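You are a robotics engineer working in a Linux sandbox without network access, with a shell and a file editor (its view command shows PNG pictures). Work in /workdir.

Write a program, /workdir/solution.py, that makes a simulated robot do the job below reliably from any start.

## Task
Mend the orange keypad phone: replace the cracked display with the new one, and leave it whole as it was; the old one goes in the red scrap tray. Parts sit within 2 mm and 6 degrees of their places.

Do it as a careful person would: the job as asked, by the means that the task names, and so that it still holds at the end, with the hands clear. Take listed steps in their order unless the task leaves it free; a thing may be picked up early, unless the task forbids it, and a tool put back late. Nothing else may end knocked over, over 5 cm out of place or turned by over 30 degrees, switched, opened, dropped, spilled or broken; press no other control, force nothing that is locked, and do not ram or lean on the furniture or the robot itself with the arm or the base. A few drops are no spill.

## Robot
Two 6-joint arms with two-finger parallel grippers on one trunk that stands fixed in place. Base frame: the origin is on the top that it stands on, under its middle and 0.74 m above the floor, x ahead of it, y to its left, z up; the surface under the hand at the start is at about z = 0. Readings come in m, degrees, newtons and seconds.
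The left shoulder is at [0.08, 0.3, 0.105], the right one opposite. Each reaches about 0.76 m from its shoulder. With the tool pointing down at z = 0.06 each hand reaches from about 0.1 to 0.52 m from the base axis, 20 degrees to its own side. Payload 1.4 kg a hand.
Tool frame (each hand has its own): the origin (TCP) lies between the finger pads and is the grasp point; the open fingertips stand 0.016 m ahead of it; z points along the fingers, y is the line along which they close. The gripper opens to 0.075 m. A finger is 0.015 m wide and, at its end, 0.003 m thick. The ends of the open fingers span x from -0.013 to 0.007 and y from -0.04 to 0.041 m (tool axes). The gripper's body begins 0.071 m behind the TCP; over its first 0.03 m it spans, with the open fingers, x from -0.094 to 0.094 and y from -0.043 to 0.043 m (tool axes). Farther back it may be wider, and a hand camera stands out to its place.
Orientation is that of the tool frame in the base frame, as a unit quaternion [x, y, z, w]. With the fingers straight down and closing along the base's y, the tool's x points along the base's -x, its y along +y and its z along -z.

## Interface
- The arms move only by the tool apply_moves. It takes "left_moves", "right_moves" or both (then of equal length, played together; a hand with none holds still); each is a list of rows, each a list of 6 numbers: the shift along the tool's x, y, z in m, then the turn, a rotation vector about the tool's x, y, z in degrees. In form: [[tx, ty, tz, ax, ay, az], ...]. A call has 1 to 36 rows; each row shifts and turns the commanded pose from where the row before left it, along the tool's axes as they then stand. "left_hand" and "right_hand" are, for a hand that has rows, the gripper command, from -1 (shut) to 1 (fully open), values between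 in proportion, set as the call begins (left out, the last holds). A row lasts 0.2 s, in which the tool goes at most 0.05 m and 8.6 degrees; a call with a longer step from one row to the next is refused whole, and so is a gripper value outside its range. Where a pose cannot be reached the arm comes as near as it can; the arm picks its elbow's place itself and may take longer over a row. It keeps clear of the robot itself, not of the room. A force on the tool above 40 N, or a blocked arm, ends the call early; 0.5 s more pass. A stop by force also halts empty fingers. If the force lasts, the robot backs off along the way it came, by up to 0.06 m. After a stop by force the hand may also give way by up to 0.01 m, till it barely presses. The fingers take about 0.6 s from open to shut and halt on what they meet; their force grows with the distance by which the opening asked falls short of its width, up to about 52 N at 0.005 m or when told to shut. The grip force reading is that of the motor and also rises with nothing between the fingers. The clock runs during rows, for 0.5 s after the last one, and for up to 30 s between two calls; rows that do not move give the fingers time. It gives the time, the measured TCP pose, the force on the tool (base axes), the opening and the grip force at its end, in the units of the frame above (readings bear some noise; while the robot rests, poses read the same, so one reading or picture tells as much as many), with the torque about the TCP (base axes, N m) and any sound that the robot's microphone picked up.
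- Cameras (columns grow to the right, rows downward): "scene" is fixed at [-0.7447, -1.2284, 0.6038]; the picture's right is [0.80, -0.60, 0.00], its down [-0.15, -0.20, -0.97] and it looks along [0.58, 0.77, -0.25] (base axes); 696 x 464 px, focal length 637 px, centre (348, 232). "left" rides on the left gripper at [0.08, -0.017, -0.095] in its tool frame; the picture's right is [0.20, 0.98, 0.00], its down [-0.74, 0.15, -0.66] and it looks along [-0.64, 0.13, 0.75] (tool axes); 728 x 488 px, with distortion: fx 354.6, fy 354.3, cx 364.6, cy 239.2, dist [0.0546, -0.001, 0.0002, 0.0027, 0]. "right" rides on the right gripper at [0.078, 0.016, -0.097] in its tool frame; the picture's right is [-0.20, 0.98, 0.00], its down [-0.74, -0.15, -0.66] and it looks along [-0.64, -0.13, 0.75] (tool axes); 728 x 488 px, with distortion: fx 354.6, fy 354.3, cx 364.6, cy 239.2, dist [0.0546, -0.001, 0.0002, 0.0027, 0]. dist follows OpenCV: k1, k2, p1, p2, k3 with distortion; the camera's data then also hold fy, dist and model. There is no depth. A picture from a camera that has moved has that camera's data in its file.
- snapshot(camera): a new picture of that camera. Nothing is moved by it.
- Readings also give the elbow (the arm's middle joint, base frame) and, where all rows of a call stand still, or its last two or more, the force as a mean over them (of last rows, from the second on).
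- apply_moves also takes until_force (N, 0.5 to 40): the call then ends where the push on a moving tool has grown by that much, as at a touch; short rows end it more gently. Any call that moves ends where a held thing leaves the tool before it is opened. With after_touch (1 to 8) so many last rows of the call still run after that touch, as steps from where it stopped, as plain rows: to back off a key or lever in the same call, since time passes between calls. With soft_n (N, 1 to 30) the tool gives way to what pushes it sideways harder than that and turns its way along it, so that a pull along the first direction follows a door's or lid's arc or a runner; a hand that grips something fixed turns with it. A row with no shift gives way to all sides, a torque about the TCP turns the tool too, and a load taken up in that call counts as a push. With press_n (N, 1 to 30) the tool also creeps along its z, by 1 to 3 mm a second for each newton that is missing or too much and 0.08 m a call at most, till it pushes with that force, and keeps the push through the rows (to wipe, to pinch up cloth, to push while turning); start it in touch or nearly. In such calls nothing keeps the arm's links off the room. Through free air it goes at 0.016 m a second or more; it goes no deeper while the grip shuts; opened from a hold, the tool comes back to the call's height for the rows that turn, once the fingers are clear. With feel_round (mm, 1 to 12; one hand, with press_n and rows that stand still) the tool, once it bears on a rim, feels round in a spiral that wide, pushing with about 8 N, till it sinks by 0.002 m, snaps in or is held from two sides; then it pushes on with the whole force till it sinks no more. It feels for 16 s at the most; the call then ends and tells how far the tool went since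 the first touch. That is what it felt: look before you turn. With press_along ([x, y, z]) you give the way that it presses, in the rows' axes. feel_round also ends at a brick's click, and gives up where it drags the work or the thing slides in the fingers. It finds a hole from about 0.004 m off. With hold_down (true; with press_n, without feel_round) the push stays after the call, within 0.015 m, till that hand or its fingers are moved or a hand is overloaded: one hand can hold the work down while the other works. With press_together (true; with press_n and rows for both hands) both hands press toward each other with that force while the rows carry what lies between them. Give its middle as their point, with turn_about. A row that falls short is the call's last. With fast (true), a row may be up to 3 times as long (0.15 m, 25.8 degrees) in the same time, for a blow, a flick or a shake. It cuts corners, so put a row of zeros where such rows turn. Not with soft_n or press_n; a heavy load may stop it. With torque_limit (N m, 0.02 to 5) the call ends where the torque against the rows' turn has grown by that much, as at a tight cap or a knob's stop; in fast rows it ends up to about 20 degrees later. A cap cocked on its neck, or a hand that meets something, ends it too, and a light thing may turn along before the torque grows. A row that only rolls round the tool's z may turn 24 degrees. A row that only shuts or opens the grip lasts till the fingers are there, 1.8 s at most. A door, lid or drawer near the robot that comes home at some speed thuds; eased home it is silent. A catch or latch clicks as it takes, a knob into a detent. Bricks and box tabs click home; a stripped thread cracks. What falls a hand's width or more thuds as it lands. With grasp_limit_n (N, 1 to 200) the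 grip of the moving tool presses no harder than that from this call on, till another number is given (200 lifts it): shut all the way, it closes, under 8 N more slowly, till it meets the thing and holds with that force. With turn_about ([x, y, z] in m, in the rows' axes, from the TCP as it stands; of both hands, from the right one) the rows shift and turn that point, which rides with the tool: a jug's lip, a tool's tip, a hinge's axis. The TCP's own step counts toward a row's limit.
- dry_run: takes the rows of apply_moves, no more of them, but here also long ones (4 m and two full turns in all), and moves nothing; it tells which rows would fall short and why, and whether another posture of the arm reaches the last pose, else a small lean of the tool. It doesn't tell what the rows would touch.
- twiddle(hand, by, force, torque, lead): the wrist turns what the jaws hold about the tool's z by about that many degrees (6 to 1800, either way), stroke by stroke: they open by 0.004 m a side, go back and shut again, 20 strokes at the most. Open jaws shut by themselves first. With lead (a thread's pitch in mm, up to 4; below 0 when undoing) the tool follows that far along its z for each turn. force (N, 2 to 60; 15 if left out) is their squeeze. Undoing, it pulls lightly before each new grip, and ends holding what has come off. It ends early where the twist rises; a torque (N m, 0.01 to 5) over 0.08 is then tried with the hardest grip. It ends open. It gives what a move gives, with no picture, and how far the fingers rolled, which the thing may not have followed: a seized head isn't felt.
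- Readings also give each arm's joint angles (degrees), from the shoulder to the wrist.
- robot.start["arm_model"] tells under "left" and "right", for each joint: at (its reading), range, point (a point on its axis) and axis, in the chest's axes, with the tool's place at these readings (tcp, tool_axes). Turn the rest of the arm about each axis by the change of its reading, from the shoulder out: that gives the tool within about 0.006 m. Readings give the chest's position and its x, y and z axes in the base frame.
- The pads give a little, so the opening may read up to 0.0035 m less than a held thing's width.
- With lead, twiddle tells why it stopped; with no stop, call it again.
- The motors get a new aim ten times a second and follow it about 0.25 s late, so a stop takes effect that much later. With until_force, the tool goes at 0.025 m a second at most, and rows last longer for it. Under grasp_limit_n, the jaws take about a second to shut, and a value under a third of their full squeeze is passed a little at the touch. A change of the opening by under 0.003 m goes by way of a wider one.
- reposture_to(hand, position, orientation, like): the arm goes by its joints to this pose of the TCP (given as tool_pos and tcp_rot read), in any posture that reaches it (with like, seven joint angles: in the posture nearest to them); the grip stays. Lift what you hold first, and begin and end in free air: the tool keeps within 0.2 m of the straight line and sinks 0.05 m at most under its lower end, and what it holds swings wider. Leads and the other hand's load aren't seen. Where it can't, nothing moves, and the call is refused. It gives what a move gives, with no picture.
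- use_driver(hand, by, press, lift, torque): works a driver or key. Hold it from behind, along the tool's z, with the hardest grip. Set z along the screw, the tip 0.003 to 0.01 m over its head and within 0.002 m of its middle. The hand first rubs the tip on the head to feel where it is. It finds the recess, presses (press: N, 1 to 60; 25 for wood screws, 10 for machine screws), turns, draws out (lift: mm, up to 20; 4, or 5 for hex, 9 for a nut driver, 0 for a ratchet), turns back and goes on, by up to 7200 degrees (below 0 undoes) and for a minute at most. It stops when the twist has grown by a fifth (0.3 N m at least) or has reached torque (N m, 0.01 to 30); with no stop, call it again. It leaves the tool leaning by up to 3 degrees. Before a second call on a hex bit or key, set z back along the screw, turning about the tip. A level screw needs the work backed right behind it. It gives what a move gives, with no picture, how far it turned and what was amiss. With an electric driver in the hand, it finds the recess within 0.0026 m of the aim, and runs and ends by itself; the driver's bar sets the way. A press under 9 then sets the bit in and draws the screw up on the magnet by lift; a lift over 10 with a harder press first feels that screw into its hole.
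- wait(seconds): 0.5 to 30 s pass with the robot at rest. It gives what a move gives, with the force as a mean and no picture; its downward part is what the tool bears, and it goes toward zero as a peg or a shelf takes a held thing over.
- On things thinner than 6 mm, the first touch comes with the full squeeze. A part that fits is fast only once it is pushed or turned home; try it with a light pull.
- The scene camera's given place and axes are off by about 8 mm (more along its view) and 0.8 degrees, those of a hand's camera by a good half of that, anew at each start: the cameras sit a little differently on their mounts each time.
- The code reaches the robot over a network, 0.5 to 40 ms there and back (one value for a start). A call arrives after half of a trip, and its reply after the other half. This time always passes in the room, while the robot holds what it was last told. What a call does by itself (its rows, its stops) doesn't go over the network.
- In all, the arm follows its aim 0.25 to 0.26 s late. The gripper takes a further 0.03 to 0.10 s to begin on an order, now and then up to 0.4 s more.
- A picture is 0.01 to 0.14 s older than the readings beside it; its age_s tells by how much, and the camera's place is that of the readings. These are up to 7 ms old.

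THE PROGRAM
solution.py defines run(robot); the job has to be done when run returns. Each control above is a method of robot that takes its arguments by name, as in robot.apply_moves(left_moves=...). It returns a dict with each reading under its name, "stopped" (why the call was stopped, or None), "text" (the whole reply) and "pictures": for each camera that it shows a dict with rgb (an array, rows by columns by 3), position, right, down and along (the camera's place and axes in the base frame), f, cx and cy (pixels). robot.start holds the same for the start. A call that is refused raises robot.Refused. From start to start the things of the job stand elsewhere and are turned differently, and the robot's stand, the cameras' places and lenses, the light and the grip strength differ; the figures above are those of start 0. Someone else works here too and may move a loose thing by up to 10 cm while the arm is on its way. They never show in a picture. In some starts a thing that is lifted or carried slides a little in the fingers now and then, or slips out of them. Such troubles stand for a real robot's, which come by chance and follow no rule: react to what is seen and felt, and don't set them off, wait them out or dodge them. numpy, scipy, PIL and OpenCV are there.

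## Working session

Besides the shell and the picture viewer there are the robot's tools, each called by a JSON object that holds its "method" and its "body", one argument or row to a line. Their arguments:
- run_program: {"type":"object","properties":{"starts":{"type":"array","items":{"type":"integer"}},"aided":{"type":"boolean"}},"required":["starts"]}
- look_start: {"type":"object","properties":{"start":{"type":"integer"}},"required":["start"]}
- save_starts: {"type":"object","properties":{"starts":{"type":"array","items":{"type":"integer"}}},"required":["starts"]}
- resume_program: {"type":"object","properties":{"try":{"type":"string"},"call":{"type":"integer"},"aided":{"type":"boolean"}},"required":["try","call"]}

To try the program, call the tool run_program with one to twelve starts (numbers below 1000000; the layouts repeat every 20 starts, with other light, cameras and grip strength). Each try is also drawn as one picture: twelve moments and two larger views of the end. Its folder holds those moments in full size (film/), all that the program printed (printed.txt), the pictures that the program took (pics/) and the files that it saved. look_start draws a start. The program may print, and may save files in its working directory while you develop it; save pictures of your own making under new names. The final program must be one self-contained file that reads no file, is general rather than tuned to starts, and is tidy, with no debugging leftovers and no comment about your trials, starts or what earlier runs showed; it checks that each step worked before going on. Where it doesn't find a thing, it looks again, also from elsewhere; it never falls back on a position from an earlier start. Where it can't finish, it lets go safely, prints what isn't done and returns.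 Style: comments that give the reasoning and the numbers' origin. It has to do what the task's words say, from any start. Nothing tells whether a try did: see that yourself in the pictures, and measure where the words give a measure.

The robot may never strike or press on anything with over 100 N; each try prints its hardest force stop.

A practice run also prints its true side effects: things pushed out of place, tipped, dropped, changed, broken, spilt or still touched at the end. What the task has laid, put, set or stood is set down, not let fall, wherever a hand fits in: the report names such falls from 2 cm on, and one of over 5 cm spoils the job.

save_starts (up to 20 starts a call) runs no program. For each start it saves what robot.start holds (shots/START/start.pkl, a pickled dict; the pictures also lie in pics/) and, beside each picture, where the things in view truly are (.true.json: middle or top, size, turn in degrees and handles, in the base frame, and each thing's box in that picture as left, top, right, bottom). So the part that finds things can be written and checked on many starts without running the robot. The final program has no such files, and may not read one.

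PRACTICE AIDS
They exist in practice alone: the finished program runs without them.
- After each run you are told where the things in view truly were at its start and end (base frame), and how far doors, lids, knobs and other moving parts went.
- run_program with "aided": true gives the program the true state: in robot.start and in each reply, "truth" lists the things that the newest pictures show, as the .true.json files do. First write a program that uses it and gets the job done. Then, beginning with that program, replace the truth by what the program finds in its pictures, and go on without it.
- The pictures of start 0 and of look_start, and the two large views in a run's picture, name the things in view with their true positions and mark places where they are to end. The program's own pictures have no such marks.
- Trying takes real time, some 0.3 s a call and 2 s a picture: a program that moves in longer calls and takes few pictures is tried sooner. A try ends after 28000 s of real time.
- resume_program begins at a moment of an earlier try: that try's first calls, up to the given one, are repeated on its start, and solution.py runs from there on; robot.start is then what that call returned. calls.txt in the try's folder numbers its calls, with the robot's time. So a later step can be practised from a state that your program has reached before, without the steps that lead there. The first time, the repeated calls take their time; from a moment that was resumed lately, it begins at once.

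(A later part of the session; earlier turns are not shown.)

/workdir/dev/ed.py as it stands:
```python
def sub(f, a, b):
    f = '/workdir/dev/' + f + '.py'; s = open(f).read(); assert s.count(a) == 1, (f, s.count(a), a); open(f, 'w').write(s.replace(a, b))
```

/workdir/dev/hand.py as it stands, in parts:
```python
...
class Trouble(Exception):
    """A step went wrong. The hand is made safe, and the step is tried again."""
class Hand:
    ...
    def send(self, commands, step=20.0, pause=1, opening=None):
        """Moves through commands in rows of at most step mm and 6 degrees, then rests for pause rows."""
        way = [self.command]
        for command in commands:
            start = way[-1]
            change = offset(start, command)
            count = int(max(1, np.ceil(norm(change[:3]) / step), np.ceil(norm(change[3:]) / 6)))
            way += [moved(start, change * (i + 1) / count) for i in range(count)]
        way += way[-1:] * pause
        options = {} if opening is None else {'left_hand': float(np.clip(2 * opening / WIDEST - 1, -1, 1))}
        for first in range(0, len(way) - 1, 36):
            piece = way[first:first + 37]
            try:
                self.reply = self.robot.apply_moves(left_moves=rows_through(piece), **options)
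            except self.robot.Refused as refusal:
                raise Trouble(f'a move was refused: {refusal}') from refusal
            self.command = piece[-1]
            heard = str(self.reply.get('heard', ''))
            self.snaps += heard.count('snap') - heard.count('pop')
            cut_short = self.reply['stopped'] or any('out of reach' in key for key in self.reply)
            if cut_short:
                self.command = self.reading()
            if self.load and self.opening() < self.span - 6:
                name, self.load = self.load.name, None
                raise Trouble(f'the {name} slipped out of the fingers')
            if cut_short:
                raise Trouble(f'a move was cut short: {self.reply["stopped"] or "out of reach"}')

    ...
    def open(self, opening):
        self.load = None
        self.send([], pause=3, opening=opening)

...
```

{"method": "run_program", "body": {
  "starts": [10000,10101,10202,10303,10404,10505,10606,10707,10808,10909,11010,11111]
}}

```text
start 10000: the program ran to its end; ended at 338 s after 284 calls; force stops 0; side effects: none; picture: runs/046_start10000/film.png
truly, at the start (base frame, m): new display middle [0.157, 0.071, 0.016], turned -86.0 degrees; white key mat middle [0.184, 0.188, 0.038], turned -90.0 degrees; green keypad phone body middle [0.208, 0.188, 0.031], turned -90.0 degrees; orange front cover middle [0.208, 0.188, 0.036], turned -90.0 degrees; cracked display middle [0.232, 0.188, 0.036], turned -90.0 degrees; silver shield cover middle [0.279, -0.221, 0.013], turned -90.0 degrees; stripped grey chassis middle [0.223, -0.352, 0.027], turned -90.0 degrees; phone rebuild leaflet middle [0.477, -0.352, 0.133], turned -90.0 degrees; white parts board middle [0.223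, -0.187, 0.007], turned -90.0 degrees; keypad phone leaflet middle [0.511, 0.15, 0.133], turned -85.0 degrees; teal logic board middle [0.263, -0.141, 0.016], turned -90.0 degrees; beige parts board middle [0.208, 0.348, 0.007], turned -90.0 degrees; grey parts board middle [0.223, -0.517, 0.009], turned -90.0 degrees; slim black battery middle [0.147, -0.517, 0.017], turned 0.0 degrees; red scrap tray middle [0.278, 0.038, 0.01], turned -90.0 degrees; black spares board middle [0.157, 0.071, 0.007], turned -86.0 degrees
truly, at the end (base frame, m): new display middle [0.232, 0.188, 0.036], turned -90.0 degrees; white key mat middle [0.184, 0.188, 0.038], turned -90.0 degrees; green keypad phone body middle [0.208, 0.188, 0.031], turned -90.0 degrees; steel display retainer middle [0.229, 0.188, 0.037], turned -90.0 degrees; orange front cover middle [0.208, 0.188, 0.036], turned -90.0 degrees; cracked display middle [0.279, 0.038, 0.006], turned -91.0 degrees; scrap tray top [0.278, 0.038, 0.004], turned -90.0 degrees; silver shield cover middle [0.279, -0.221, 0.013], turned -90.0 degrees; stripped grey chassis middle [0.223, -0.352, 0.027], turned -90.0 degrees; black spares board middle [0.157, 0.071, 0.007], turned -86.0 degrees; phone rebuild leaflet middle [0.477, -0.352, 0.133], turned -90.0 degrees; white parts board middle [0.223, -0.187, 0.007], turned -90.0 degrees; teal logic board middle [0.263, -0.141, 0.016], turned -90.0 degrees; beige parts board middle [0.208, 0.348, 0.007], turned -90.0 degrees; red scrap tray middle [0.278, 0.038, 0.01], turned -90.0 degrees; grey parts board middle [0.223, -0.517, 0.009], turned -90.0 degrees
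Done: the phone has its new display, and the cracked one lies in the scrap tray.

start 10101: the program ran to its end; ended at 357 s after 284 calls; force stops 0; side effects: none; picture: runs/046_start10101/film.png
truly, at the start (base frame, m): new display middle [0.199, 0.208, 0.016], turned -104.0 degrees; white key mat middle [0.284, 0.338, 0.038], turned -90.0 degrees; green keypad phone body middle [0.308, 0.338, 0.031], turned -90.0 degrees; steel display retainer middle [0.329, 0.338, 0.037], turned -90.0 degrees; orange front cover middle [0.308, 0.338, 0.036], turned -90.0 degrees; cracked display middle [0.332, 0.338, 0.036], turned -90.0 degrees; scrap tray top [0.361, 0.193, 0.004], turned 78.0 degrees; stripped grey chassis middle [0.323, -0.202, 0.027], turned -90.0 degrees; red scrap tray middle [0.361, 0.193, 0.01], turned 78.0 degrees; grey parts board middle [0.323, -0.367, 0.009], turned -90.0 degrees; keypad phone leaflet middle [0.576, 0.354, 0.133], turned -96.0 degrees; phone rebuild leaflet middle [0.577, -0.202, 0.133], turned -90.0 degrees; black spares board middle [0.199, 0.208, 0.007], turned -104.0 degrees; beige parts board middle [0.308, 0.498, 0.007], turned -90.0 degrees; silver shield cover middle [0.379, -0.071, 0.013], turned -90.0 degrees; white parts board middle [0.323, -0.037, 0.007], turned -90.0 degrees
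truly, at the end (base frame, m): new display middle [0.332, 0.338, 0.036], turned -90.0 degrees; white key mat middle [0.284, 0.338, 0.038], turned -90.0 degrees; green keypad phone body middle [0.308, 0.338, 0.031], turned -90.0 degrees; steel display retainer middle [0.329, 0.338, 0.037], turned -90.0 degrees; orange front cover middle [0.308, 0.338, 0.036], turned -90.0 degrees; cracked display middle [0.362, 0.193, 0.006], turned -90.0 degrees; scrap tray top [0.361, 0.193, 0.004], turned 78.0 degrees; stripped grey chassis middle [0.323, -0.202, 0.027], turned -90.0 degrees; grey parts board middle [0.323, -0.367, 0.009], turned -90.0 degrees; beige parts board middle [0.308, 0.498, 0.007], turned -90.0 degrees; red scrap tray middle [0.361, 0.193, 0.01], turned 78.0 degrees; phone rebuild leaflet middle [0.577, -0.202, 0.133], turned -90.0 degrees; black spares board middle [0.199, 0.208, 0.007], turned -104.0 degrees; silver shield cover middle [0.379, -0.071, 0.013], turned -90.0 degrees; keypad phone leaflet middle [0.576, 0.354, 0.133], turned -96.0 degrees; white parts board middle [0.323, -0.037, 0.007], turned -90.0 degrees
Done: the phone has its new display, and the cracked one lies in the scrap tray.

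start 10202: the program ran to its end; ended at 303 s after 263 calls; force stops 0; side effects: none; picture: runs/046_start10202/film.png
truly, at the start (base frame, m): new display middle [0.165, 0.096, 0.016], turned -107.0 degrees; white key mat middle [0.234, 0.188, 0.038], turned -90.0 degrees; green keypad phone body middle [0.258, 0.188, 0.031], turned -90.0 degrees; orange front cover middle [0.258, 0.188, 0.036], turned -90.0 degrees; cracked display middle [0.282, 0.188, 0.036], turned -90.0 degrees; scrap tray top [0.328, 0.038, 0.004], turned -90.0 degrees; phone rebuild leaflet middle [0.527, -0.352, 0.133], turned -90.0 degrees; silver shield cover middle [0.329, -0.221, 0.013], turned -90.0 degrees; keypad phone leaflet middle [0.538, 0.23, 0.133], turned -90.0 degrees; stripped grey chassis middle [0.273, -0.352, 0.027], turned -90.0 degrees; beige parts board middle [0.258, 0.348, 0.007], turned -90.0 degrees; round gold buzzer motor middle [0.259, -0.227, 0.016], turned -90.0 degrees; teal logic board middle [0.313, -0.141, 0.016], turned -90.0 degrees; white parts board middle [0.273, -0.187, 0.007], turned -90.0 degrees; grey parts board middle [0.273, -0.517, 0.009], turned -90.0 degrees; red scrap tray middle [0.328, 0.038, 0.01], turned -90.0 degrees
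truly, at the end (base frame, m): new display middle [0.282, 0.188, 0.036], turned -90.0 degrees; white key mat middle [0.234, 0.188, 0.038], turned -89.0 degrees; green keypad phone body middle [0.258, 0.188, 0.031], turned -90.0 degrees; steel display retainer middle [0.279, 0.188, 0.037], turned -90.0 degrees; orange front cover middle [0.258, 0.188, 0.036], turned -90.0 degrees; cracked display middle [0.33, 0.039, 0.006], turned -90.0 degrees; scrap tray top [0.328, 0.038, 0.004], turned -90.0 degrees; phone rebuild leaflet middle [0.527, -0.352, 0.133], turned -90.0 degrees; silver shield cover middle [0.329, -0.221, 0.013], turned -90.0 degrees; stripped grey chassis middle [0.273, -0.352, 0.027], turned -90.0 degrees; black spares board middle [0.165, 0.096, 0.007], turned -107.0 degrees; round gold buzzer motor middle [0.259, -0.227, 0.016], turned -90.0 degrees; beige parts board middle [0.258, 0.348, 0.007], turned -90.0 degrees; red scrap tray middle [0.328, 0.038, 0.01], turned -90.0 degrees; teal logic board middle [0.313, -0.141, 0.016], turned -90.0 degrees; white parts board middle [0.273, -0.187, 0.007], turned -90.0 degrees
Done: the phone has its new display, and the cracked one lies in the scrap tray.

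start 10303: the program ran to its end; ended at 290 s after 244 calls; force stops 0; side effects: none; picture: runs/046_start10303/film.png
truly, at the start (base frame, m): new display middle [0.149, 0.2, 0.016], turned -99.0 degrees; white key mat middle [0.234, 0.288, 0.038], turned -90.0 degrees; green keypad phone body middle [0.258, 0.288, 0.031], turned -90.0 degrees; orange front cover middle [0.258, 0.288, 0.036], turned -90.0 degrees; cracked display middle [0.282, 0.288, 0.036], turned -90.0 degrees; scrap tray top [0.328, 0.138, 0.004], turned -90.0 degrees; keypad phone leaflet middle [0.529, 0.296, 0.133], turned -83.0 degrees; phone rebuild leaflet middle [0.527, -0.252, 0.133], turned -90.0 degrees; stripped grey chassis middle [0.273, -0.252, 0.027], turned -90.0 degrees; red scrap tray middle [0.328, 0.138, 0.01], turned -90.0 degrees; grey parts board middle [0.273, -0.417, 0.009], turned -90.0 degrees; beige parts board middle [0.258, 0.448, 0.007], turned -90.0 degrees; white parts board middle [0.273, -0.087, 0.007], turned -90.0 degrees; black spares board middle [0.149, 0.2, 0.007], turned -99.0 degrees; blue earphone socket middle [0.259, -0.031, 0.017], turned -90.0 degrees; green port board middle [0.213, -0.045, 0.016], turned -90.0 degrees
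truly, at the end (base frame, m): new display middle [0.282, 0.288, 0.036], turned -90.0 degrees; white key mat middle [0.234, 0.288, 0.038], turned -90.0 degrees; green keypad phone body middle [0.258, 0.288, 0.031], turned -90.0 degrees; steel display retainer middle [0.279, 0.288, 0.037], turned -90.0 degrees; orange front cover middle [0.258, 0.288, 0.036], turned -90.0 degrees; cracked display middle [0.329, 0.137, 0.006], turned -90.0 degrees; scrap tray top [0.328, 0.138, 0.004], turned -90.0 degrees; phone rebuild leaflet middle [0.527, -0.252, 0.133], turned -90.0 degrees; stripped grey chassis middle [0.273, -0.252, 0.027], turned -90.0 degrees; black spares board middle [0.149, 0.2, 0.007], turned -99.0 degrees; beige parts board middle [0.258, 0.448, 0.007], turned -90.0 degrees; red scrap tray middle [0.328, 0.138, 0.01], turned -90.0 degrees; grey parts board middle [0.273, -0.417, 0.009], turned -90.0 degrees; keypad phone leaflet middle [0.529, 0.296, 0.133], turned -83.0 degrees; white parts board middle [0.273, -0.087, 0.007], turned -90.0 degrees; blue earphone socket middle [0.259, -0.031, 0.017], turned -90.0 degrees
Done: the phone has its new display, and the cracked one lies in the scrap tray.

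start 10404: the program ran to its end; ended at 304 s after 255 calls; force stops 0; side effects: none; picture: runs/046_start10404/film.png
truly, at the start (base frame, m): new display middle [0.193, 0.126, 0.016], turned -80.0 degrees; white key mat middle [0.284, 0.238, 0.038], turned -90.0 degrees; green keypad phone body middle [0.308, 0.238, 0.031], turned -90.0 degrees; steel display retainer middle [0.329, 0.238, 0.037], turned -90.0 degrees; orange front cover middle [0.308, 0.238, 0.036], turned -90.0 degrees; cracked display middle [0.332, 0.238, 0.036], turned -90.0 degrees; scrap tray top [0.378, 0.088, 0.004], turned -90.0 degrees; stripped grey chassis middle [0.323, -0.302, 0.027], turned -90.0 degrees; keypad phone leaflet middle [0.54, 0.333, 0.133], turned -91.0 degrees; silver shield cover middle [0.379, -0.171, 0.013], turned -90.0 degrees; beige parts board middle [0.308, 0.398, 0.007], turned -90.0 degrees; phone rebuild leaflet middle [0.577, -0.302, 0.133], turned -90.0 degrees; round gold buzzer motor middle [0.309, -0.177, 0.016], turned -90.0 degrees; white parts board middle [0.323, -0.137, 0.007], turned -90.0 degrees; grey parts board middle [0.323, -0.467, 0.009], turned -90.0 degrees; teal logic board middle [0.363, -0.091, 0.016], turned -90.0 degrees
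truly, at the end (base frame, m): new display middle [0.332, 0.238, 0.036], turned -90.0 degrees; white key mat middle [0.284, 0.238, 0.038], turned -90.0 degrees; green keypad phone body middle [0.308, 0.238, 0.031], turned -90.0 degrees; steel display retainer middle [0.329, 0.238, 0.037], turned -90.0 degrees; orange front cover middle [0.308, 0.238, 0.036], turned -90.0 degrees; cracked display middle [0.38, 0.089, 0.006], turned -90.0 degrees; scrap tray top [0.378, 0.088, 0.004], turned -90.0 degrees; stripped grey chassis middle [0.323, -0.302, 0.027], turned -90.0 degrees; silver shield cover middle [0.379, -0.171, 0.013], turned -90.0 degrees; phone rebuild leaflet middle [0.577, -0.302, 0.133], turned -90.0 degrees; round gold buzzer motor middle [0.309, -0.177, 0.016], turned -90.0 degrees; beige parts board middle [0.308, 0.398, 0.007], turned -90.0 degrees; black spares board middle [0.193, 0.126, 0.007], turned -80.0 degrees; red scrap tray middle [0.378, 0.088, 0.01], turned -90.0 degrees; white parts board middle [0.323, -0.137, 0.007], turned -90.0 degrees; grey parts board middle [0.323, -0.467, 0.009], turned -90.0 degrees
Done: the phone has its new display, and the cracked one lies in the scrap tray.

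start 10505: the program ran to its end; ended at 292 s after 248 calls; force stops 0; side effects: none; picture: runs/046_start10505/film.png
truly, at the start (base frame, m): new display middle [0.128, 0.148, 0.016], turned -103.0 degrees; white key mat middle [0.184, 0.238, 0.038], turned -90.0 degrees; green keypad phone body middle [0.208, 0.238, 0.031], turned -90.0 degrees; orange front cover middle [0.208, 0.238, 0.036], turned -90.0 degrees; cracked display middle [0.232, 0.238, 0.036], turned -90.0 degrees; scrap tray top [0.278, 0.088, 0.004], turned -90.0 degrees; stripped grey chassis middle [0.223, -0.302, 0.027], turned -90.0 degrees; keypad phone leaflet middle [0.451, 0.35, 0.133], turned -89.0 degrees; phone rebuild leaflet middle [0.477, -0.302, 0.133], turned -90.0 degrees; silver shield cover middle [0.279, -0.171, 0.013], turned -90.0 degrees; beige parts board middle [0.208, 0.398, 0.007], turned -90.0 degrees; white parts board middle [0.223, -0.137, 0.007], turned -90.0 degrees; grey parts board middle [0.223, -0.467, 0.009], turned -90.0 degrees; teal logic board middle [0.263, -0.091, 0.016], turned -90.0 degrees; red scrap tray middle [0.278, 0.088, 0.01], turned -90.0 degrees; green port board middle [0.163, -0.095, 0.016], turned -90.0 degrees
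truly, at the end (base frame, m): new display middle [0.232, 0.238, 0.036], turned -90.0 degrees; white key mat middle [0.184, 0.238, 0.038], turned -90.0 degrees; green keypad phone body middle [0.208, 0.238, 0.031], turned -90.0 degrees; steel display retainer middle [0.229, 0.238, 0.037], turned -90.0 degrees; orange front cover middle [0.208, 0.238, 0.036], turned -90.0 degrees; cracked display middle [0.279, 0.088, 0.006], turned -90.0 degrees; scrap tray top [0.278, 0.088, 0.004], turned -90.0 degrees; stripped grey chassis middle [0.223, -0.302, 0.027], turned -90.0 degrees; black spares board middle [0.128, 0.148, 0.007], turned -103.0 degrees; phone rebuild leaflet middle [0.477, -0.302, 0.133], turned -90.0 degrees; silver shield cover middle [0.279, -0.171, 0.013], turned -90.0 degrees; red scrap tray middle [0.278, 0.088, 0.01], turned -90.0 degrees; beige parts board middle [0.208, 0.398, 0.007], turned -90.0 degrees; white parts board middle [0.223, -0.137, 0.007], turned -90.0 degrees; grey parts board middle [0.223, -0.467, 0.009], turned -90.0 degrees; teal logic board middle [0.263, -0.091, 0.016], turned -90.0 degrees
Done: the phone has its new display, and the cracked one lies in the scrap tray.

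start 10606: the program ran to its end; ended at 309 s after 261 calls; force stops 0; side effects: none; picture: runs/046_start10606/film.png
truly, at the start (base frame, m): new display middle [0.248, 0.011, 0.016], turned -69.0 degrees; white key mat middle [0.284, 0.188, 0.038], turned -90.0 degrees; orange front cover middle [0.308, 0.188, 0.036], turned -90.0 degrees; cracked display middle [0.332, 0.188, 0.036], turned -90.0 degrees; scrap tray top [0.378, 0.038, 0.004], turned -90.0 degrees; silver shield cover middle [0.379, -0.221, 0.013], turned -90.0 degrees; stripped grey chassis middle [0.323, -0.352, 0.027], turned -90.0 degrees; beige parts board middle [0.308, 0.348, 0.007], turned -90.0 degrees; round gold buzzer motor middle [0.309, -0.227, 0.016], turned -90.0 degrees; white parts board middle [0.323, -0.187, 0.007], turned -90.0 degrees; square camera module middle [0.309, -0.179, 0.018], turned -90.0 degrees; phone rebuild leaflet middle [0.577, -0.352, 0.133], turned -90.0 degrees; teal logic board middle [0.363, -0.141, 0.016], turned -90.0 degrees; black ringer speaker middle [0.263, -0.209, 0.016], turned -90.0 degrees; blue earphone socket middle [0.309, -0.131, 0.017], turned -90.0 degrees; green port board middle [0.263, -0.145, 0.016], turned -90.0 degrees
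truly, at the end (base frame, m): new display middle [0.332, 0.188, 0.036], turned -90.0 degrees; white key mat middle [0.284, 0.188, 0.038], turned -90.0 degrees; steel display retainer middle [0.329, 0.188, 0.037], turned -90.0 degrees; orange front cover middle [0.308, 0.188, 0.036], turned -90.0 degrees; cracked display middle [0.377, 0.036, 0.006], turned -91.0 degrees; scrap tray top [0.378, 0.038, 0.004], turned -90.0 degrees; stripped grey chassis middle [0.323, -0.352, 0.027], turned -90.0 degrees; silver shield cover middle [0.379, -0.221, 0.013], turned -90.0 degrees; round gold buzzer motor middle [0.309, -0.227, 0.016], turned -90.0 degrees; white parts board middle [0.323, -0.187, 0.007], turned -90.0 degrees; square camera module middle [0.309, -0.179, 0.018], turned -90.0 degrees; phone rebuild leaflet middle [0.577, -0.352, 0.133], turned -90.0 degrees; teal logic board middle [0.363, -0.141, 0.016], turned -90.0 degrees; beige parts board middle [0.308, 0.348, 0.007], turned -90.0 degrees; black ringer speaker middle [0.263, -0.209, 0.016], turned -90.0 degrees; red scrap tray middle [0.378, 0.038, 0.01], turned -90.0 degrees
Done: the phone has its new display, and the cracked one lies in the scrap tray.

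start 10707: the program ran to its end; ended at 296 s after 242 calls; force stops 0; side effects: none; picture: runs/046_start10707/film.png
truly, at the start (base frame, m): new display middle [0.198, 0.114, 0.016], turned -94.0 degrees; white key mat middle [0.284, 0.238, 0.038], turned -90.0 degrees; green keypad phone body middle [0.308, 0.238, 0.031], turned -90.0 degrees; steel display retainer middle [0.329, 0.238, 0.037], turned -90.0 degrees; orange front cover middle [0.308, 0.238, 0.036], turned -90.0 degrees; cracked display middle [0.332, 0.238, 0.036], turned -90.0 degrees; scrap tray top [0.378, 0.088, 0.004], turned -90.0 degrees; stripped grey chassis middle [0.323, -0.302, 0.027], turned -90.0 degrees; keypad phone leaflet middle [0.551, 0.3, 0.133], turned -94.0 degrees; silver shield cover middle [0.379, -0.171, 0.013], turned -90.0 degrees; beige parts board middle [0.308, 0.398, 0.007], turned -90.0 degrees; phone rebuild leaflet middle [0.577, -0.302, 0.133], turned -90.0 degrees; white parts board middle [0.323, -0.137, 0.007], turned -90.0 degrees; square camera module middle [0.309, -0.129, 0.018], turned -90.0 degrees; black ringer speaker middle [0.263, -0.159, 0.016], turned -90.0 degrees; grey parts board middle [0.323, -0.467, 0.009], turned -90.0 degrees
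truly, at the end (base frame, m): new display middle [0.332, 0.238, 0.036], turned -90.0 degrees; white key mat middle [0.284, 0.238, 0.038], turned -90.0 degrees; green keypad phone body middle [0.308, 0.238, 0.031], turned -90.0 degrees; steel display retainer middle [0.329, 0.238, 0.037], turned -90.0 degrees; orange front cover middle [0.308, 0.238, 0.036], turned -90.0 degrees; cracked display middle [0.379, 0.087, 0.006], turned -90.0 degrees; scrap tray top [0.378, 0.088, 0.004], turned -90.0 degrees; stripped grey chassis middle [0.323, -0.302, 0.027], turned -90.0 degrees; silver shield cover middle [0.379, -0.171, 0.013], turned -90.0 degrees; phone rebuild leaflet middle [0.577, -0.302, 0.133], turned -90.0 degrees; beige parts board middle [0.308, 0.398, 0.007], turned -90.0 degrees; black spares board middle [0.198, 0.114, 0.007], turned -94.0 degrees; red scrap tray middle [0.378, 0.088, 0.01], turned -90.0 degrees; white parts board middle [0.323, -0.137, 0.007], turned -90.0 degrees; square camera module middle [0.309, -0.129, 0.018], turned -90.0 degrees; grey parts board middle [0.323, -0.467, 0.009], turned -90.0 degrees
Done: the phone has its new display, and the cracked one lies in the scrap tray.

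start 10808: the program ran to its end; ended at 359 s after 303 calls; force stops 0; side effects: none; picture: runs/046_start10808/film.png
truly, at the start (base frame, m): new display middle [0.146, 0.183, 0.016], turned -115.0 degrees; white key mat middle [0.234, 0.288, 0.038], turned -90.0 degrees; orange front cover middle [0.258, 0.288, 0.036], turned -90.0 degrees; cracked display middle [0.282, 0.288, 0.036], turned -90.0 degrees; scrap tray top [0.322, 0.167, 0.004], turned 161.0 degrees; phone rebuild leaflet middle [0.527, -0.252, 0.133], turned -90.0 degrees; keypad phone leaflet middle [0.549, 0.193, 0.133], turned -86.0 degrees; red scrap tray middle [0.322, 0.167, 0.01], turned 161.0 degrees; grey parts board middle [0.273, -0.417, 0.009], turned -90.0 degrees; silver shield cover middle [0.329, -0.121, 0.013], turned -90.0 degrees; beige parts board middle [0.258, 0.448, 0.007], turned -90.0 degrees; round gold buzzer motor middle [0.259, -0.127, 0.016], turned -90.0 degrees; white parts board middle [0.273, -0.087, 0.007], turned -90.0 degrees; square camera module middle [0.259, -0.079, 0.018], turned -90.0 degrees; teal logic board middle [0.313, -0.041, 0.016], turned -90.0 degrees; black ringer speaker middle [0.213, -0.109, 0.016], turned -90.0 degrees
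truly, at the end (base frame, m): new display middle [0.282, 0.288, 0.036], turned -90.0 degrees; white key mat middle [0.234, 0.288, 0.038], turned -90.0 degrees; steel display retainer middle [0.279, 0.288, 0.037], turned -90.0 degrees; orange front cover middle [0.258, 0.288, 0.036], turned -90.0 degrees; cracked display middle [0.322, 0.167, 0.006], turned -90.0 degrees; scrap tray top [0.322, 0.167, 0.004], turned 161.0 degrees; phone rebuild leaflet middle [0.527, -0.252, 0.133], turned -90.0 degrees; red scrap tray middle [0.322, 0.167, 0.01], turned 161.0 degrees; black spares board middle [0.146, 0.183, 0.007], turned -115.0 degrees; beige parts board middle [0.258, 0.448, 0.007], turned -90.0 degrees; grey parts board middle [0.273, -0.417, 0.009], turned -90.0 degrees; silver shield cover middle [0.329, -0.121, 0.013], turned -90.0 degrees; round gold buzzer motor middle [0.259, -0.127, 0.016], turned -90.0 degrees; white parts board middle [0.273, -0.087, 0.007], turned -90.0 degrees; square camera module middle [0.259, -0.079, 0.018], turned -90.0 degrees; teal logic board middle [0.313, -0.041, 0.016], turned -90.0 degrees
a move was cut short: stopped in row 3 (left hand): the held thing left the tool; the commanded pose is now the measured one; trying again
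Done: the phone has its new display, and the cracked one lies in the scrap tray.

start 10909: the program ran to its end; ended at 287 s after 250 calls; force stops 0; side effects: none; picture: runs/046_start10909/film.png
truly, at the start (base frame, m): new display middle [0.262, 0.059, 0.016], turned -115.0 degrees; white key mat middle [0.284, 0.238, 0.038], turned -90.0 degrees; green keypad phone body middle [0.308, 0.238, 0.031], turned -90.0 degrees; orange front cover middle [0.308, 0.238, 0.036], turned -90.0 degrees; cracked display middle [0.332, 0.238, 0.036], turned -90.0 degrees; scrap tray top [0.378, 0.088, 0.004], turned -90.0 degrees; stripped grey chassis middle [0.323, -0.302, 0.027], turned -90.0 degrees; keypad phone leaflet middle [0.56, 0.252, 0.133], turned -94.0 degrees; silver shield cover middle [0.379, -0.171, 0.013], turned -90.0 degrees; phone rebuild leaflet middle [0.577, -0.302, 0.133], turned -90.0 degrees; beige parts board middle [0.308, 0.398, 0.007], turned -90.0 degrees; white parts board middle [0.323, -0.137, 0.007], turned -90.0 degrees; grey parts board middle [0.323, -0.467, 0.009], turned -90.0 degrees; teal logic board middle [0.363, -0.091, 0.016], turned -90.0 degrees; red scrap tray middle [0.378, 0.088, 0.01], turned -90.0 degrees; slim black battery middle [0.247, -0.467, 0.017], turned 0.0 degrees
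truly, at the end (base frame, m): new display middle [0.332, 0.238, 0.036], turned -90.0 degrees; white key mat middle [0.284, 0.238, 0.038], turned -90.0 degrees; green keypad phone body middle [0.308, 0.238, 0.031], turned -90.0 degrees; steel display retainer middle [0.329, 0.238, 0.037], turned -90.0 degrees; orange front cover middle [0.308, 0.238, 0.036], turned -90.0 degrees; cracked display middle [0.378, 0.088, 0.006], turned -90.0 degrees; scrap tray top [0.378, 0.088, 0.004], turned -90.0 degrees; stripped grey chassis middle [0.323, -0.302, 0.027], turned -90.0 degrees; silver shield cover middle [0.379, -0.171, 0.013], turned -90.0 degrees; phone rebuild leaflet middle [0.577, -0.302, 0.133], turned -90.0 degrees; beige parts board middle [0.308, 0.398, 0.007], turned -90.0 degrees; red scrap tray middle [0.378, 0.088, 0.01], turned -90.0 degrees; white parts board middle [0.323, -0.137, 0.007], turned -90.0 degrees; black spares board middle [0.262, 0.059, 0.007], turned -115.0 degrees; grey parts board middle [0.323, -0.467, 0.009], turned -90.0 degrees; teal logic board middle [0.363, -0.091, 0.016], turned -90.0 degrees
Done: the phone has its new display, and the cracked one lies in the scrap tray.

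start 11010: the program ran to its end; ended at 287 s after 238 calls; force stops 0; side effects: none; picture: runs/046_start11010/film.png
truly, at the start (base frame, m): new display middle [0.186, 0.041, 0.016], turned -118.0 degrees; white key mat middle [0.234, 0.188, 0.038], turned -90.0 degrees; green keypad phone body middle [0.258, 0.188, 0.031], turned -90.0 degrees; orange front cover middle [0.258, 0.188, 0.036], turned -90.0 degrees; cracked display middle [0.282, 0.188, 0.036], turned -90.0 degrees; scrap tray top [0.328, 0.038, 0.004], turned -90.0 degrees; phone rebuild leaflet middle [0.527, -0.352, 0.133], turned -90.0 degrees; stripped grey chassis middle [0.273, -0.352, 0.027], turned -90.0 degrees; keypad phone leaflet middle [0.544, 0.206, 0.133], turned -96.0 degrees; beige parts board middle [0.258, 0.348, 0.007], turned -90.0 degrees; teal logic board middle [0.313, -0.141, 0.016], turned -90.0 degrees; white parts board middle [0.273, -0.187, 0.007], turned -90.0 degrees; square camera module middle [0.259, -0.179, 0.018], turned -90.0 degrees; blue earphone socket middle [0.259, -0.131, 0.017], turned -90.0 degrees; green port board middle [0.213, -0.145, 0.016], turned -90.0 degrees; grey parts board middle [0.273, -0.517, 0.009], turned -90.0 degrees
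truly, at the end (base frame, m): new display middle [0.282, 0.188, 0.036], turned -90.0 degrees; white key mat middle [0.234, 0.188, 0.038], turned -90.0 degrees; green keypad phone body middle [0.258, 0.188, 0.031], turned -90.0 degrees; steel display retainer middle [0.279, 0.188, 0.037], turned -91.0 degrees; orange front cover middle [0.258, 0.188, 0.036], turned -90.0 degrees; cracked display middle [0.331, 0.036, 0.006], turned -90.0 degrees; scrap tray top [0.328, 0.038, 0.004], turned -90.0 degrees; phone rebuild leaflet middle [0.527, -0.352, 0.133], turned -90.0 degrees; stripped grey chassis middle [0.273, -0.352, 0.027], turned -90.0 degrees; beige parts board middle [0.258, 0.348, 0.007], turned -90.0 degrees; red scrap tray middle [0.328, 0.038, 0.01], turned -90.0 degrees; black spares board middle [0.186, 0.041, 0.007], turned -118.0 degrees; teal logic board middle [0.313, -0.141, 0.016], turned -90.0 degrees; white parts board middle [0.273, -0.187, 0.007], turned -90.0 degrees; square camera module middle [0.259, -0.179, 0.018], turned -90.0 degrees; blue earphone socket middle [0.259, -0.131, 0.017], turned -90.0 degrees
Done: the phone has its new display, and the cracked one lies in the scrap tray.

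start 11111: the program ran to its end; ended at 282 s after 239 calls; force stops 0; side effects: none; picture: runs/046_start11111/film.png
truly, at the start (base frame, m): new display middle [0.207, -0.012, 0.016], turned -80.0 degrees; white key mat middle [0.234, 0.188, 0.038], turned -90.0 degrees; green keypad phone body middle [0.258, 0.188, 0.031], turned -90.0 degrees; orange front cover middle [0.258, 0.188, 0.036], turned -90.0 degrees; cracked display middle [0.282, 0.188, 0.036], turned -90.0 degrees; scrap tray top [0.328, 0.038, 0.004], turned -90.0 degrees; phone rebuild leaflet middle [0.527, -0.352, 0.133], turned -90.0 degrees; stripped grey chassis middle [0.273, -0.352, 0.027], turned -90.0 degrees; beige parts board middle [0.258, 0.348, 0.007], turned -90.0 degrees; teal logic board middle [0.313, -0.141, 0.016], turned -90.0 degrees; white parts board middle [0.273, -0.187, 0.007], turned -90.0 degrees; keypad phone leaflet middle [0.521, 0.091, 0.133], turned -94.0 degrees; blue earphone socket middle [0.259, -0.131, 0.017], turned -90.0 degrees; green port board middle [0.213, -0.145, 0.016], turned -90.0 degrees; grey parts board middle [0.273, -0.517, 0.009], turned -90.0 degrees; red scrap tray middle [0.328, 0.038, 0.01], turned -90.0 degrees
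truly, at the end (base frame, m): new display middle [0.282, 0.188, 0.036], turned -90.0 degrees; white key mat middle [0.234, 0.188, 0.038], turned -90.0 degrees; green keypad phone body middle [0.258, 0.188, 0.031], turned -90.0 degrees; steel display retainer middle [0.279, 0.188, 0.037], turned -91.0 degrees; orange front cover middle [0.258, 0.188, 0.036], turned -90.0 degrees; cracked display middle [0.328, 0.037, 0.006], turned -91.0 degrees; scrap tray top [0.328, 0.038, 0.004], turned -90.0 degrees; phone rebuild leaflet middle [0.527, -0.352, 0.133], turned -90.0 degrees; stripped grey chassis middle [0.273, -0.352, 0.027], turned -90.0 degrees; beige parts board middle [0.258, 0.348, 0.007], turned -90.0 degrees; teal logic board middle [0.313, -0.141, 0.016], turned -90.0 degrees; red scrap tray middle [0.328, 0.038, 0.01], turned -90.0 degrees; white parts board middle [0.273, -0.187, 0.007], turned -90.0 degrees; black spares board middle [0.207, -0.012, 0.007], turned -80.0 degrees; blue earphone socket middle [0.259, -0.131, 0.017], turned -90.0 degrees; green port board middle [0.213, -0.145, 0.016], turned -90.0 degrees
Done: the phone has its new display, and the cracked one lies in the scrap tray.
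```

```bash
cd /workdir && mkdir -p dev/v8 && cp dev/core.py dev/things.py dev/hand.py dev/job.py dev/v8/ && dev/sum.sh 046 | cut -c1-170; echo; grep -B8 -A14 "^TROUBLE" runs/046_start10808/log.txt | cut -c1-170; for d in runs/046_*; do awk '/^pick.*key mat/{n++} n==2 && /shut/{print prev; getline; print; exit} {prev=$0}' $d/log.txt | sed 's/.*hand \[/hand [/' | tr '\n' ' '; echo; done
```

```text
== 046_start10000 END t=338 real=543 n=58
dis 0.43/0.80 dis 0.29/0.12f ret 0.70/1.37 ret 0.50/1.02 ret 0.65/1.38 ret 0.27/1.89f ret 0.26/0.03 ret 0.23/0.34f mat 0.10/0.85 mat 0.17/0.02f ret 0.85/1.38f cov 0.36/0.
== 046_start10101 END t=357 real=549 n=57
dis 0.37/0.42 dis 0.60/-0.27f ret 0.13/0.09 ret 0.14/0.15f mat 1.11/-0.19 mat 0.22/0.26f ret 0.29/0.13f cov 0.35/0.31 cov 0.31/0.59f 
== 046_start10202 END t=303 real=480 n=51
dis 0.49/0.54 dis 0.37/0.18f ret 0.45/-0.05 ret 0.22/-0.08f mat 0.27/0.27 mat 0.26/-0.08f ret 0.25/-0.00f cov 0.32/0.29 cov 0.56/0.10f 
== 046_start10303 END t=290 real=470 n=50
dis 0.39/0.55 dis 0.30/0.31f ret 0.29/-0.08 ret 0.05/0.10f mat 0.38/0.20 mat 0.27/0.08f ret 0.17/0.15f cov 0.32/0.32 cov 0.23/0.38f 
== 046_start10404 END t=304 real=481 n=53
dis 0.39/0.77 dis 0.28/0.19f ret 0.12/-0.01 ret 0.07/0.04f mat 0.36/0.31 mat 0.25/0.09f ret 0.05/0.13f cov 0.31/1.73 cov 0.47/0.23f 
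== 046_start10505 END t=292 real=478 n=51
dis 0.45/0.11 dis 0.13/-0.20f ret 0.22/-0.03 ret 0.09/-0.06f mat 0.42/0.67 mat 0.36/0.36f ret 0.28/-0.04f cov 0.34/0.47 cov 0.31/0.25f 
== 046_start10606 END t=309 real=503 n=53
dis 0.67/0.03 dis 0.51/-0.25f ret 0.65/0.46 ret 0.17/0.09f mat 0.43/0.05 mat 0.30/0.08f ret 0.45/-0.07f cov 0.38/0.55 cov 0.34/0.43f 
== 046_start10707 END t=296 real=462 n=54
dis 0.50/0.27 dis 0.42/-0.16f ret 0.07/0.22 ret 0.04/0.05f mat 0.27/0.42 mat 0.24/0.52f ret 0.12/0.23f cov 0.39/0.43 cov 0.36/0.44f 
== 046_start10808 END t=359 real=534 n=61
  REPLY 218 {'stopped': 'stopped in row 3 (left hand): the held thing left the tool; the commanded pose is now the measured one', 'stopped i
TROUBLE a move was cut short: stopped in row 3 (left hand): the held thing left the tool; the commanded pose is now the measured one | t 258
dis 0.28/0.47 dis 0.35/0.00f ret 0.13/0.02 ret 0.15/-0.07f mat 0.46/0.13 ret 0.16/-0.06f mat 0.36/0.24 mat 0.32/0.13f ret 0.87/-0.33f cov 0.34/0.35 cov 0.30/0.39f 
== 046_start10909 END t=287 real=447 n=50
dis 0.38/0.38 dis 0.34/0.00f ret 0.26/-0.01 ret 0.10/-0.01f mat 0.29/0.56 mat 0.23/0.29f ret 0.18/0.44f cov 0.46/0.40 cov 0.46/0.23f 
== 046_start11010 END t=287 real=464 n=50
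dis 0.28/1.06 dis 0.32/0.14f ret 0.41/0.11 ret 0.71/-0.24f mat 0.65/0.02 mat 0.29/0.07f ret 1.54/-0.90f cov 0.55/0.59 cov 0.38/0.37f 
== 046_start11111 END t=282 real=451 n=51
dis 0.42/0.75 dis 0.25/0.37f ret 0.49/-0.14 ret 0.25/0.18f mat 0.85/1.25 mat 0.26/0.30f ret 0.34/0.13f cov 0.54/0.60 cov 0.43/0.33f 

insert t=236 real=373 c201 key mat
  p42 held 0.98/0.48 [ 0.4  0.1  0.7  0.1 -0.7  0.1]
  p42 phone 0.82/0.37 rest [ 0.3  0.3  0.1  0.1 -0.2  0.1]
  p43 held 0.89/0.43 [ 0.3  0.   0.8  0.1 -0.6  0.1]
  p43 phone 0.80/0.33 rest [ 0.1  0.1  0.2  0.  -0.1 -0.1]
  misfit key mat 0.46 0.13 [ 0.6  0.3 -0.  -0.1 -0.2 -0. ] 1 IN
let_go t=255 real=398 c215
  REPLY 218 {'stopped': 'stopped in row 3 (left hand): the held thing left the tool; the commanded pose is now the measured one', 'stopped in row 3 (left hand)': 'the hel
TROUBLE a move was cut short: stopped in row 3 (left hand): the held thing left the tool; the commanded pose is now the measured one | t 258.7 stopped stopped in row 3 (l
free_hand t=259 real=403 c218
bring t=260 real=404 c219 key mat parts board
  p44 measure key mat 1.00/0.64 guess [-23.5   0.3  35.   -0. ] [-23.7   0.5  35.2  -0.1   0.   -0.2] hand [-2.2  0.  14.2 -0.1  0.3  0.3]
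  p44 measure key mat 1.00/0.64 guess [-23.7   0.5  35.2 179.8] [-23.7   0.5  35.2   0.1   0.2 179.8] hand [   2.2   -0.    14.2    0.4    0.1 -179.7]
  p44 phone 0.85/0.58 rest [ 0.  -0.1  0.1  0.1 -0.1  0. ]
pick t=262 real=409 c223 key mat
  p45 measure key mat 0.93/0.59 guess [-23.8   0.2  35.2  -0.1] [-23.5   0.4  34.9  -0.1  -0.4  -0. ] hand [ 0.1  0.2  0.6 -0.1  0.4  0.2]
  shut 34.6
  p46 held 0.82/0.41 [ 0.   0.  -0.6  0.2 -0.4 -0.2]
set_down t=274 real=422 c234 parts board
  p47 held 0.97/0.48 [ 0.2  0.1 -0.9  0.1 -0.6 -0.2]
  p47 measure parts board 1.00/0.39 guess [ -1.6 161.8   1.   -0.6] [ -1.7 162.2   1.9   0.6   0.6   0.1] hand [ 13.7 -18.4  47.2  -0.9  -0.2   0.1]
  p47 measure parts board 0.56/0.14 guess [  -1.7  162.2    1.9 -179.9] None hand None
let_go t=281 real=432 c239
hand [0.  0.  1.  0.  0.4 0.2]   p49 held 0.97/0.47 [-0.1  0.1  0.1  0.9 -0.5 -0.5] 
hand [-0.6 -1.1  0.7  0.1  0.7  0.5]   p48 held 0.89/0.43 [ 1.1  0.   0.3 -0.2 -0.6 -0.2] 
hand [ 0.  -0.6  0.9 -0.2  0.7  0.8]   p42 held 0.97/0.48 [-0.2  0.1 -0.2 -0.1 -0.7 -0.4] 
hand [-0.6 -1.6  0.7 -0.   0.8  0.4]   p41 held 0.97/0.48 [ 0.9  0.  -0.6  0.1 -0.8 -0. ] 
hand [-0.5 -0.1  0.5  0.   0.5  0.5]   p44 held 0.96/0.47 [ 0.9  0.  -0.4 -0.  -0.8 -0.4] 
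hand [-0.6 -1.6  0.7 -0.3  1.1  0.1]   p41 held 0.93/0.47 [ 0.8  0.  -0.5  1.2 -1.2 -0.4] 
hand [ 1.3 -0.3  0.7 -0.1  0.7  0.3]   p44 held 0.97/0.48 [-1.3  0.  -0.2  0.  -0.7 -0.2] 
hand [-0.3 -0.9  0.4 -0.   0.9  0.3]   p45 held 0.96/0.48 [ 0.6 -0.2 -0.  -0.1 -1.1 -0.3] 
hand [-0.4 -0.6  0.3 -0.   0.5 -0.2]   p41 held 0.98/0.48 [ 0.6  0.1  0.4  0.1 -0.8  0.2] 
hand [-1.3  0.3  1.  -0.   0.8  0.2]   p40 held 0.96/0.48 [ 1.5 -0.1  0.4  0.7 -0.8 -0.5] 
hand [ 0.1 -1.6  0.1  0.   1.  -0. ]   p41 held 0.94/0.47 [-0.5  0.2 -0.2  0.2 -0.7 -1. ] 
hand [ 0.1 -1.1  0.1  0.1 -0.  -0. ]   p42 held 0.97/0.48 [ 0.  -0.   0.5 -0.1  0.1 -0.2] 
```

```bash
cd /workdir && awk '$1>=213 && $1<=222' runs/046_start10808/moves.txt | cut -c1-200; echo; grep -l "left the tool" runs/0[34]*/log.txt runs/0[34]*/printed.txt 2>/dev/null; for f in $(grep -l "left the tool" runs/03[0-5]*/moves.txt 2>/dev/null); do echo $f; grep -B3 "left the tool" $f | cut -c1-130; done
```

```text
213 248.6 2 None [0.2331, 0.2866, 0.0594] [0.6, 0.0, 0.2] 0.0346 59.6 
214 255.2 30 None [0.234, 0.2886, 0.0517] [0.5, -0.4, 4.5] 0.0346 59.9 
216 256.3 2 None [0.2341, 0.2888, 0.0517] [2.0, -0.5, 1.1] 0.0346 59.8 
217 257.7 3 0.19999999999999996 [0.2331, 0.2885, 0.0503] [0.5, -0.4, 0.2] 0.0457 5.7 
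218 258.7 5 None [0.2313, 0.2887, 0.0518] [-2.3, 1.3, -0.7] 0.0446 0.0 {'stopped': 'stopped in row 3 (left hand): the held thing left the tool; the commanded pose is now the measured one', 'stopped in
219 259.7 2 None [0.2295, 0.2891, 0.0629] [0.1, -0.4, -0.5] 0.0446 0.0 
220 261.0 3 1.0 [0.2303, 0.289, 0.0646] [-0.4, 0.7, 0.6] 0.0749 0.0 
222 262.5 4 None [0.2321, 0.2889, 0.0669] [0.9, 0.6, 0.0] 0.0749 0.0 

runs/031_start1502/log.txt
runs/032_start1502/log.txt
runs/032_start2112/log.txt
runs/046_start10808/log.txt
runs/044_start9103/printed.txt
runs/046_start10808/printed.txt
runs/031_start1502/moves.txt
132 159.5 6 -1.0 [0.1691, 0.1084, 0.035] [0.2, -0.9, 2.5] 0.0328 56.1 
133 161.5 7 None [0.1693, 0.1094, 0.0485] [-0.4, -0.2, -0.2] 0.0328 55.6 
135 164.3 11 None [0.282, 0.1931, 0.0667] [-1.2, -0.3, 1.0] 0.0328 55.7 
137 166.0 3 None [0.2822, 0.1925, 0.0622] [-0.8, -0.2, 0.0] 0.0 39.1 {'stopped': 'stopped in row 3 (left hand): the held thing lef
runs/032_start1502/moves.txt
134 152.4 6 -1.0 [0.1691, 0.1081, 0.0351] [0.5, -0.8, 0.5] 0.0328 56.1 
135 154.4 7 None [0.1687, 0.1092, 0.0487] [0.6, 0.3, -0.2] 0.0328 56.7 
137 157.2 11 None [0.2816, 0.1923, 0.0671] [-0.6, 0.2, -0.9] 0.0328 56.0 
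139 158.7 3 None [0.2809, 0.1903, 0.0631] [2.4, -0.9, 0.1] 0.0 39.5 {'stopped': 'stopped in row 3 (left hand): the held thing left
runs/032_start2112/moves.txt
145 158.9 6 -1.0 [0.2583, 0.0956, 0.0345] [1.1, 1.7, 0.9] 0.0326 53.2 
146 160.8 7 None [0.2577, 0.0966, 0.0488] [0.0, -0.6, -0.8] 0.0326 53.1 
148 163.5 10 None [0.3297, 0.193, 0.0683] [0.1, 0.1, -0.2] 0.0326 52.9 
150 165.1 3 None [0.3295, 0.1914, 0.064] [-0.6, -0.6, 0.7] 0.0 38.8 {'stopped': 'stopped in row 3 (left hand): the held thing left
```

```bash
cd /workdir && python3 - <<'EOF'
exec(open('/workdir/dev/ed.py').read())
sub('hand', """            if cut_short:
                raise Trouble(f'a move was cut short""", """            if not self.load and 'left the tool' in str(self.reply['stopped']):
                return self.send(commands[-1:], step, pause)    # what it stopped for has been let go on purpose
            if cut_short:
                raise Trouble(f'a move was cut short""")
EOF
dev/mk.sh final; awk 'length>120' solution.py; grep -n -i -E "debug|pickle|open\(|log\(|start [0-9]|trial|earlier run" solution.py | grep -v "hand.open\|self.open\|def open\|np.log"; python3 -m pyflakes solution.py 2>/dev/null; sed -n '/    def send/,/    def go/p' solution.py; sed -n '/    def see_load/,/^# ---/p' solution.py; md5sum solution.py; mkdir -p dev/v9 && cp dev/core.py dev/things.py dev/hand.py dev/job.py solution.py dev/v9/
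```

```text
    def send(self, commands, step=20.0, pause=1, opening=None):
        """Moves through commands in rows of at most step mm and 6 degrees, then rests for pause rows."""
        way = [self.command]
        for command in commands:
            start = way[-1]
            change = offset(start, command)
            count = int(max(1, np.ceil(norm(change[:3]) / step), np.ceil(norm(change[3:]) / 6)))
            way += [moved(start, change * (i + 1) / count) for i in range(count)]
        way += way[-1:] * pause
        options = {} if opening is None else {'left_hand': float(np.clip(2 * opening / WIDEST - 1, -1, 1))}
        for first in range(0, len(way) - 1, 36):
            piece = way[first:first + 37]
            try:
                self.reply = self.robot.apply_moves(left_moves=rows_through(piece), **options)
            except self.robot.Refused as refusal:
                raise Trouble(f'a move was refused: {refusal}') from refusal
            self.command = piece[-1]
            heard = str(self.reply.get('heard', ''))
            self.snaps += heard.count('snap') - heard.count('pop')
            cut_short = self.reply['stopped'] or any('out of reach' in key for key in self.reply)
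            if cut_short:
                self.command = self.reading()
            if self.load and self.opening() < self.span - 6:
                name, self.load = self.load.name, None
                raise Trouble(f'the {name} slipped out of the fingers')
            if not self.load and 'left the tool' in str(self.reply['stopped']):
                return self.send(commands[-1:], step, pause)    # what it stopped for has been let go on purpose
            if cut_short:
                raise Trouble(f'a move was cut short: {self.reply["stopped"] or "out of reach"}')

    def go(self, *goals, **options):
    def see_load(self, picture):
        """The pads fix a part's side-to-side place and yaw; it can slide and pitch, and a thin one roll a little."""
        axes = [1, 0, 2] if self.quarters() == 1 else [0, 1, 2]
        spread = np.array([(2, 0.5, 2), (0.7, 3, 0.7)])[:, axes].ravel()
        outline, last = self.load.outline, self.eye @ self.held
        at, share, _ = picture.fit(outline, last, spread, (3, 2, 2))
        if share < 0.8:
            guesses = [last @ pose(0, 0, 0, *tilt) for tilt in lattice(5, 30, 0, 5)[:, axes]]
            fits = [picture.fit(outline, guess, spread, (3, 2, 2))
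                    for guess in picture.search(outline, guesses, lattice(10, 0, 6, 1)[:, axes], 1)[:4]]
            best = max(fits, key=lambda fit: fit[1])
            # Like edges may lie behind the load, so it counts as having slid only if that fits clearly better.
            if best[1] > share + 0.15:
                at, share, _ = best
        if share < 0.5:
            raise Trouble(f'cannot see how the {self.load.name} lies in the fingers')
        return inv(self.eye) @ at


# ------------------------------------------------------------------ the job
e3f0271732a59eec14cfbd186bb98f69  solution.py
```

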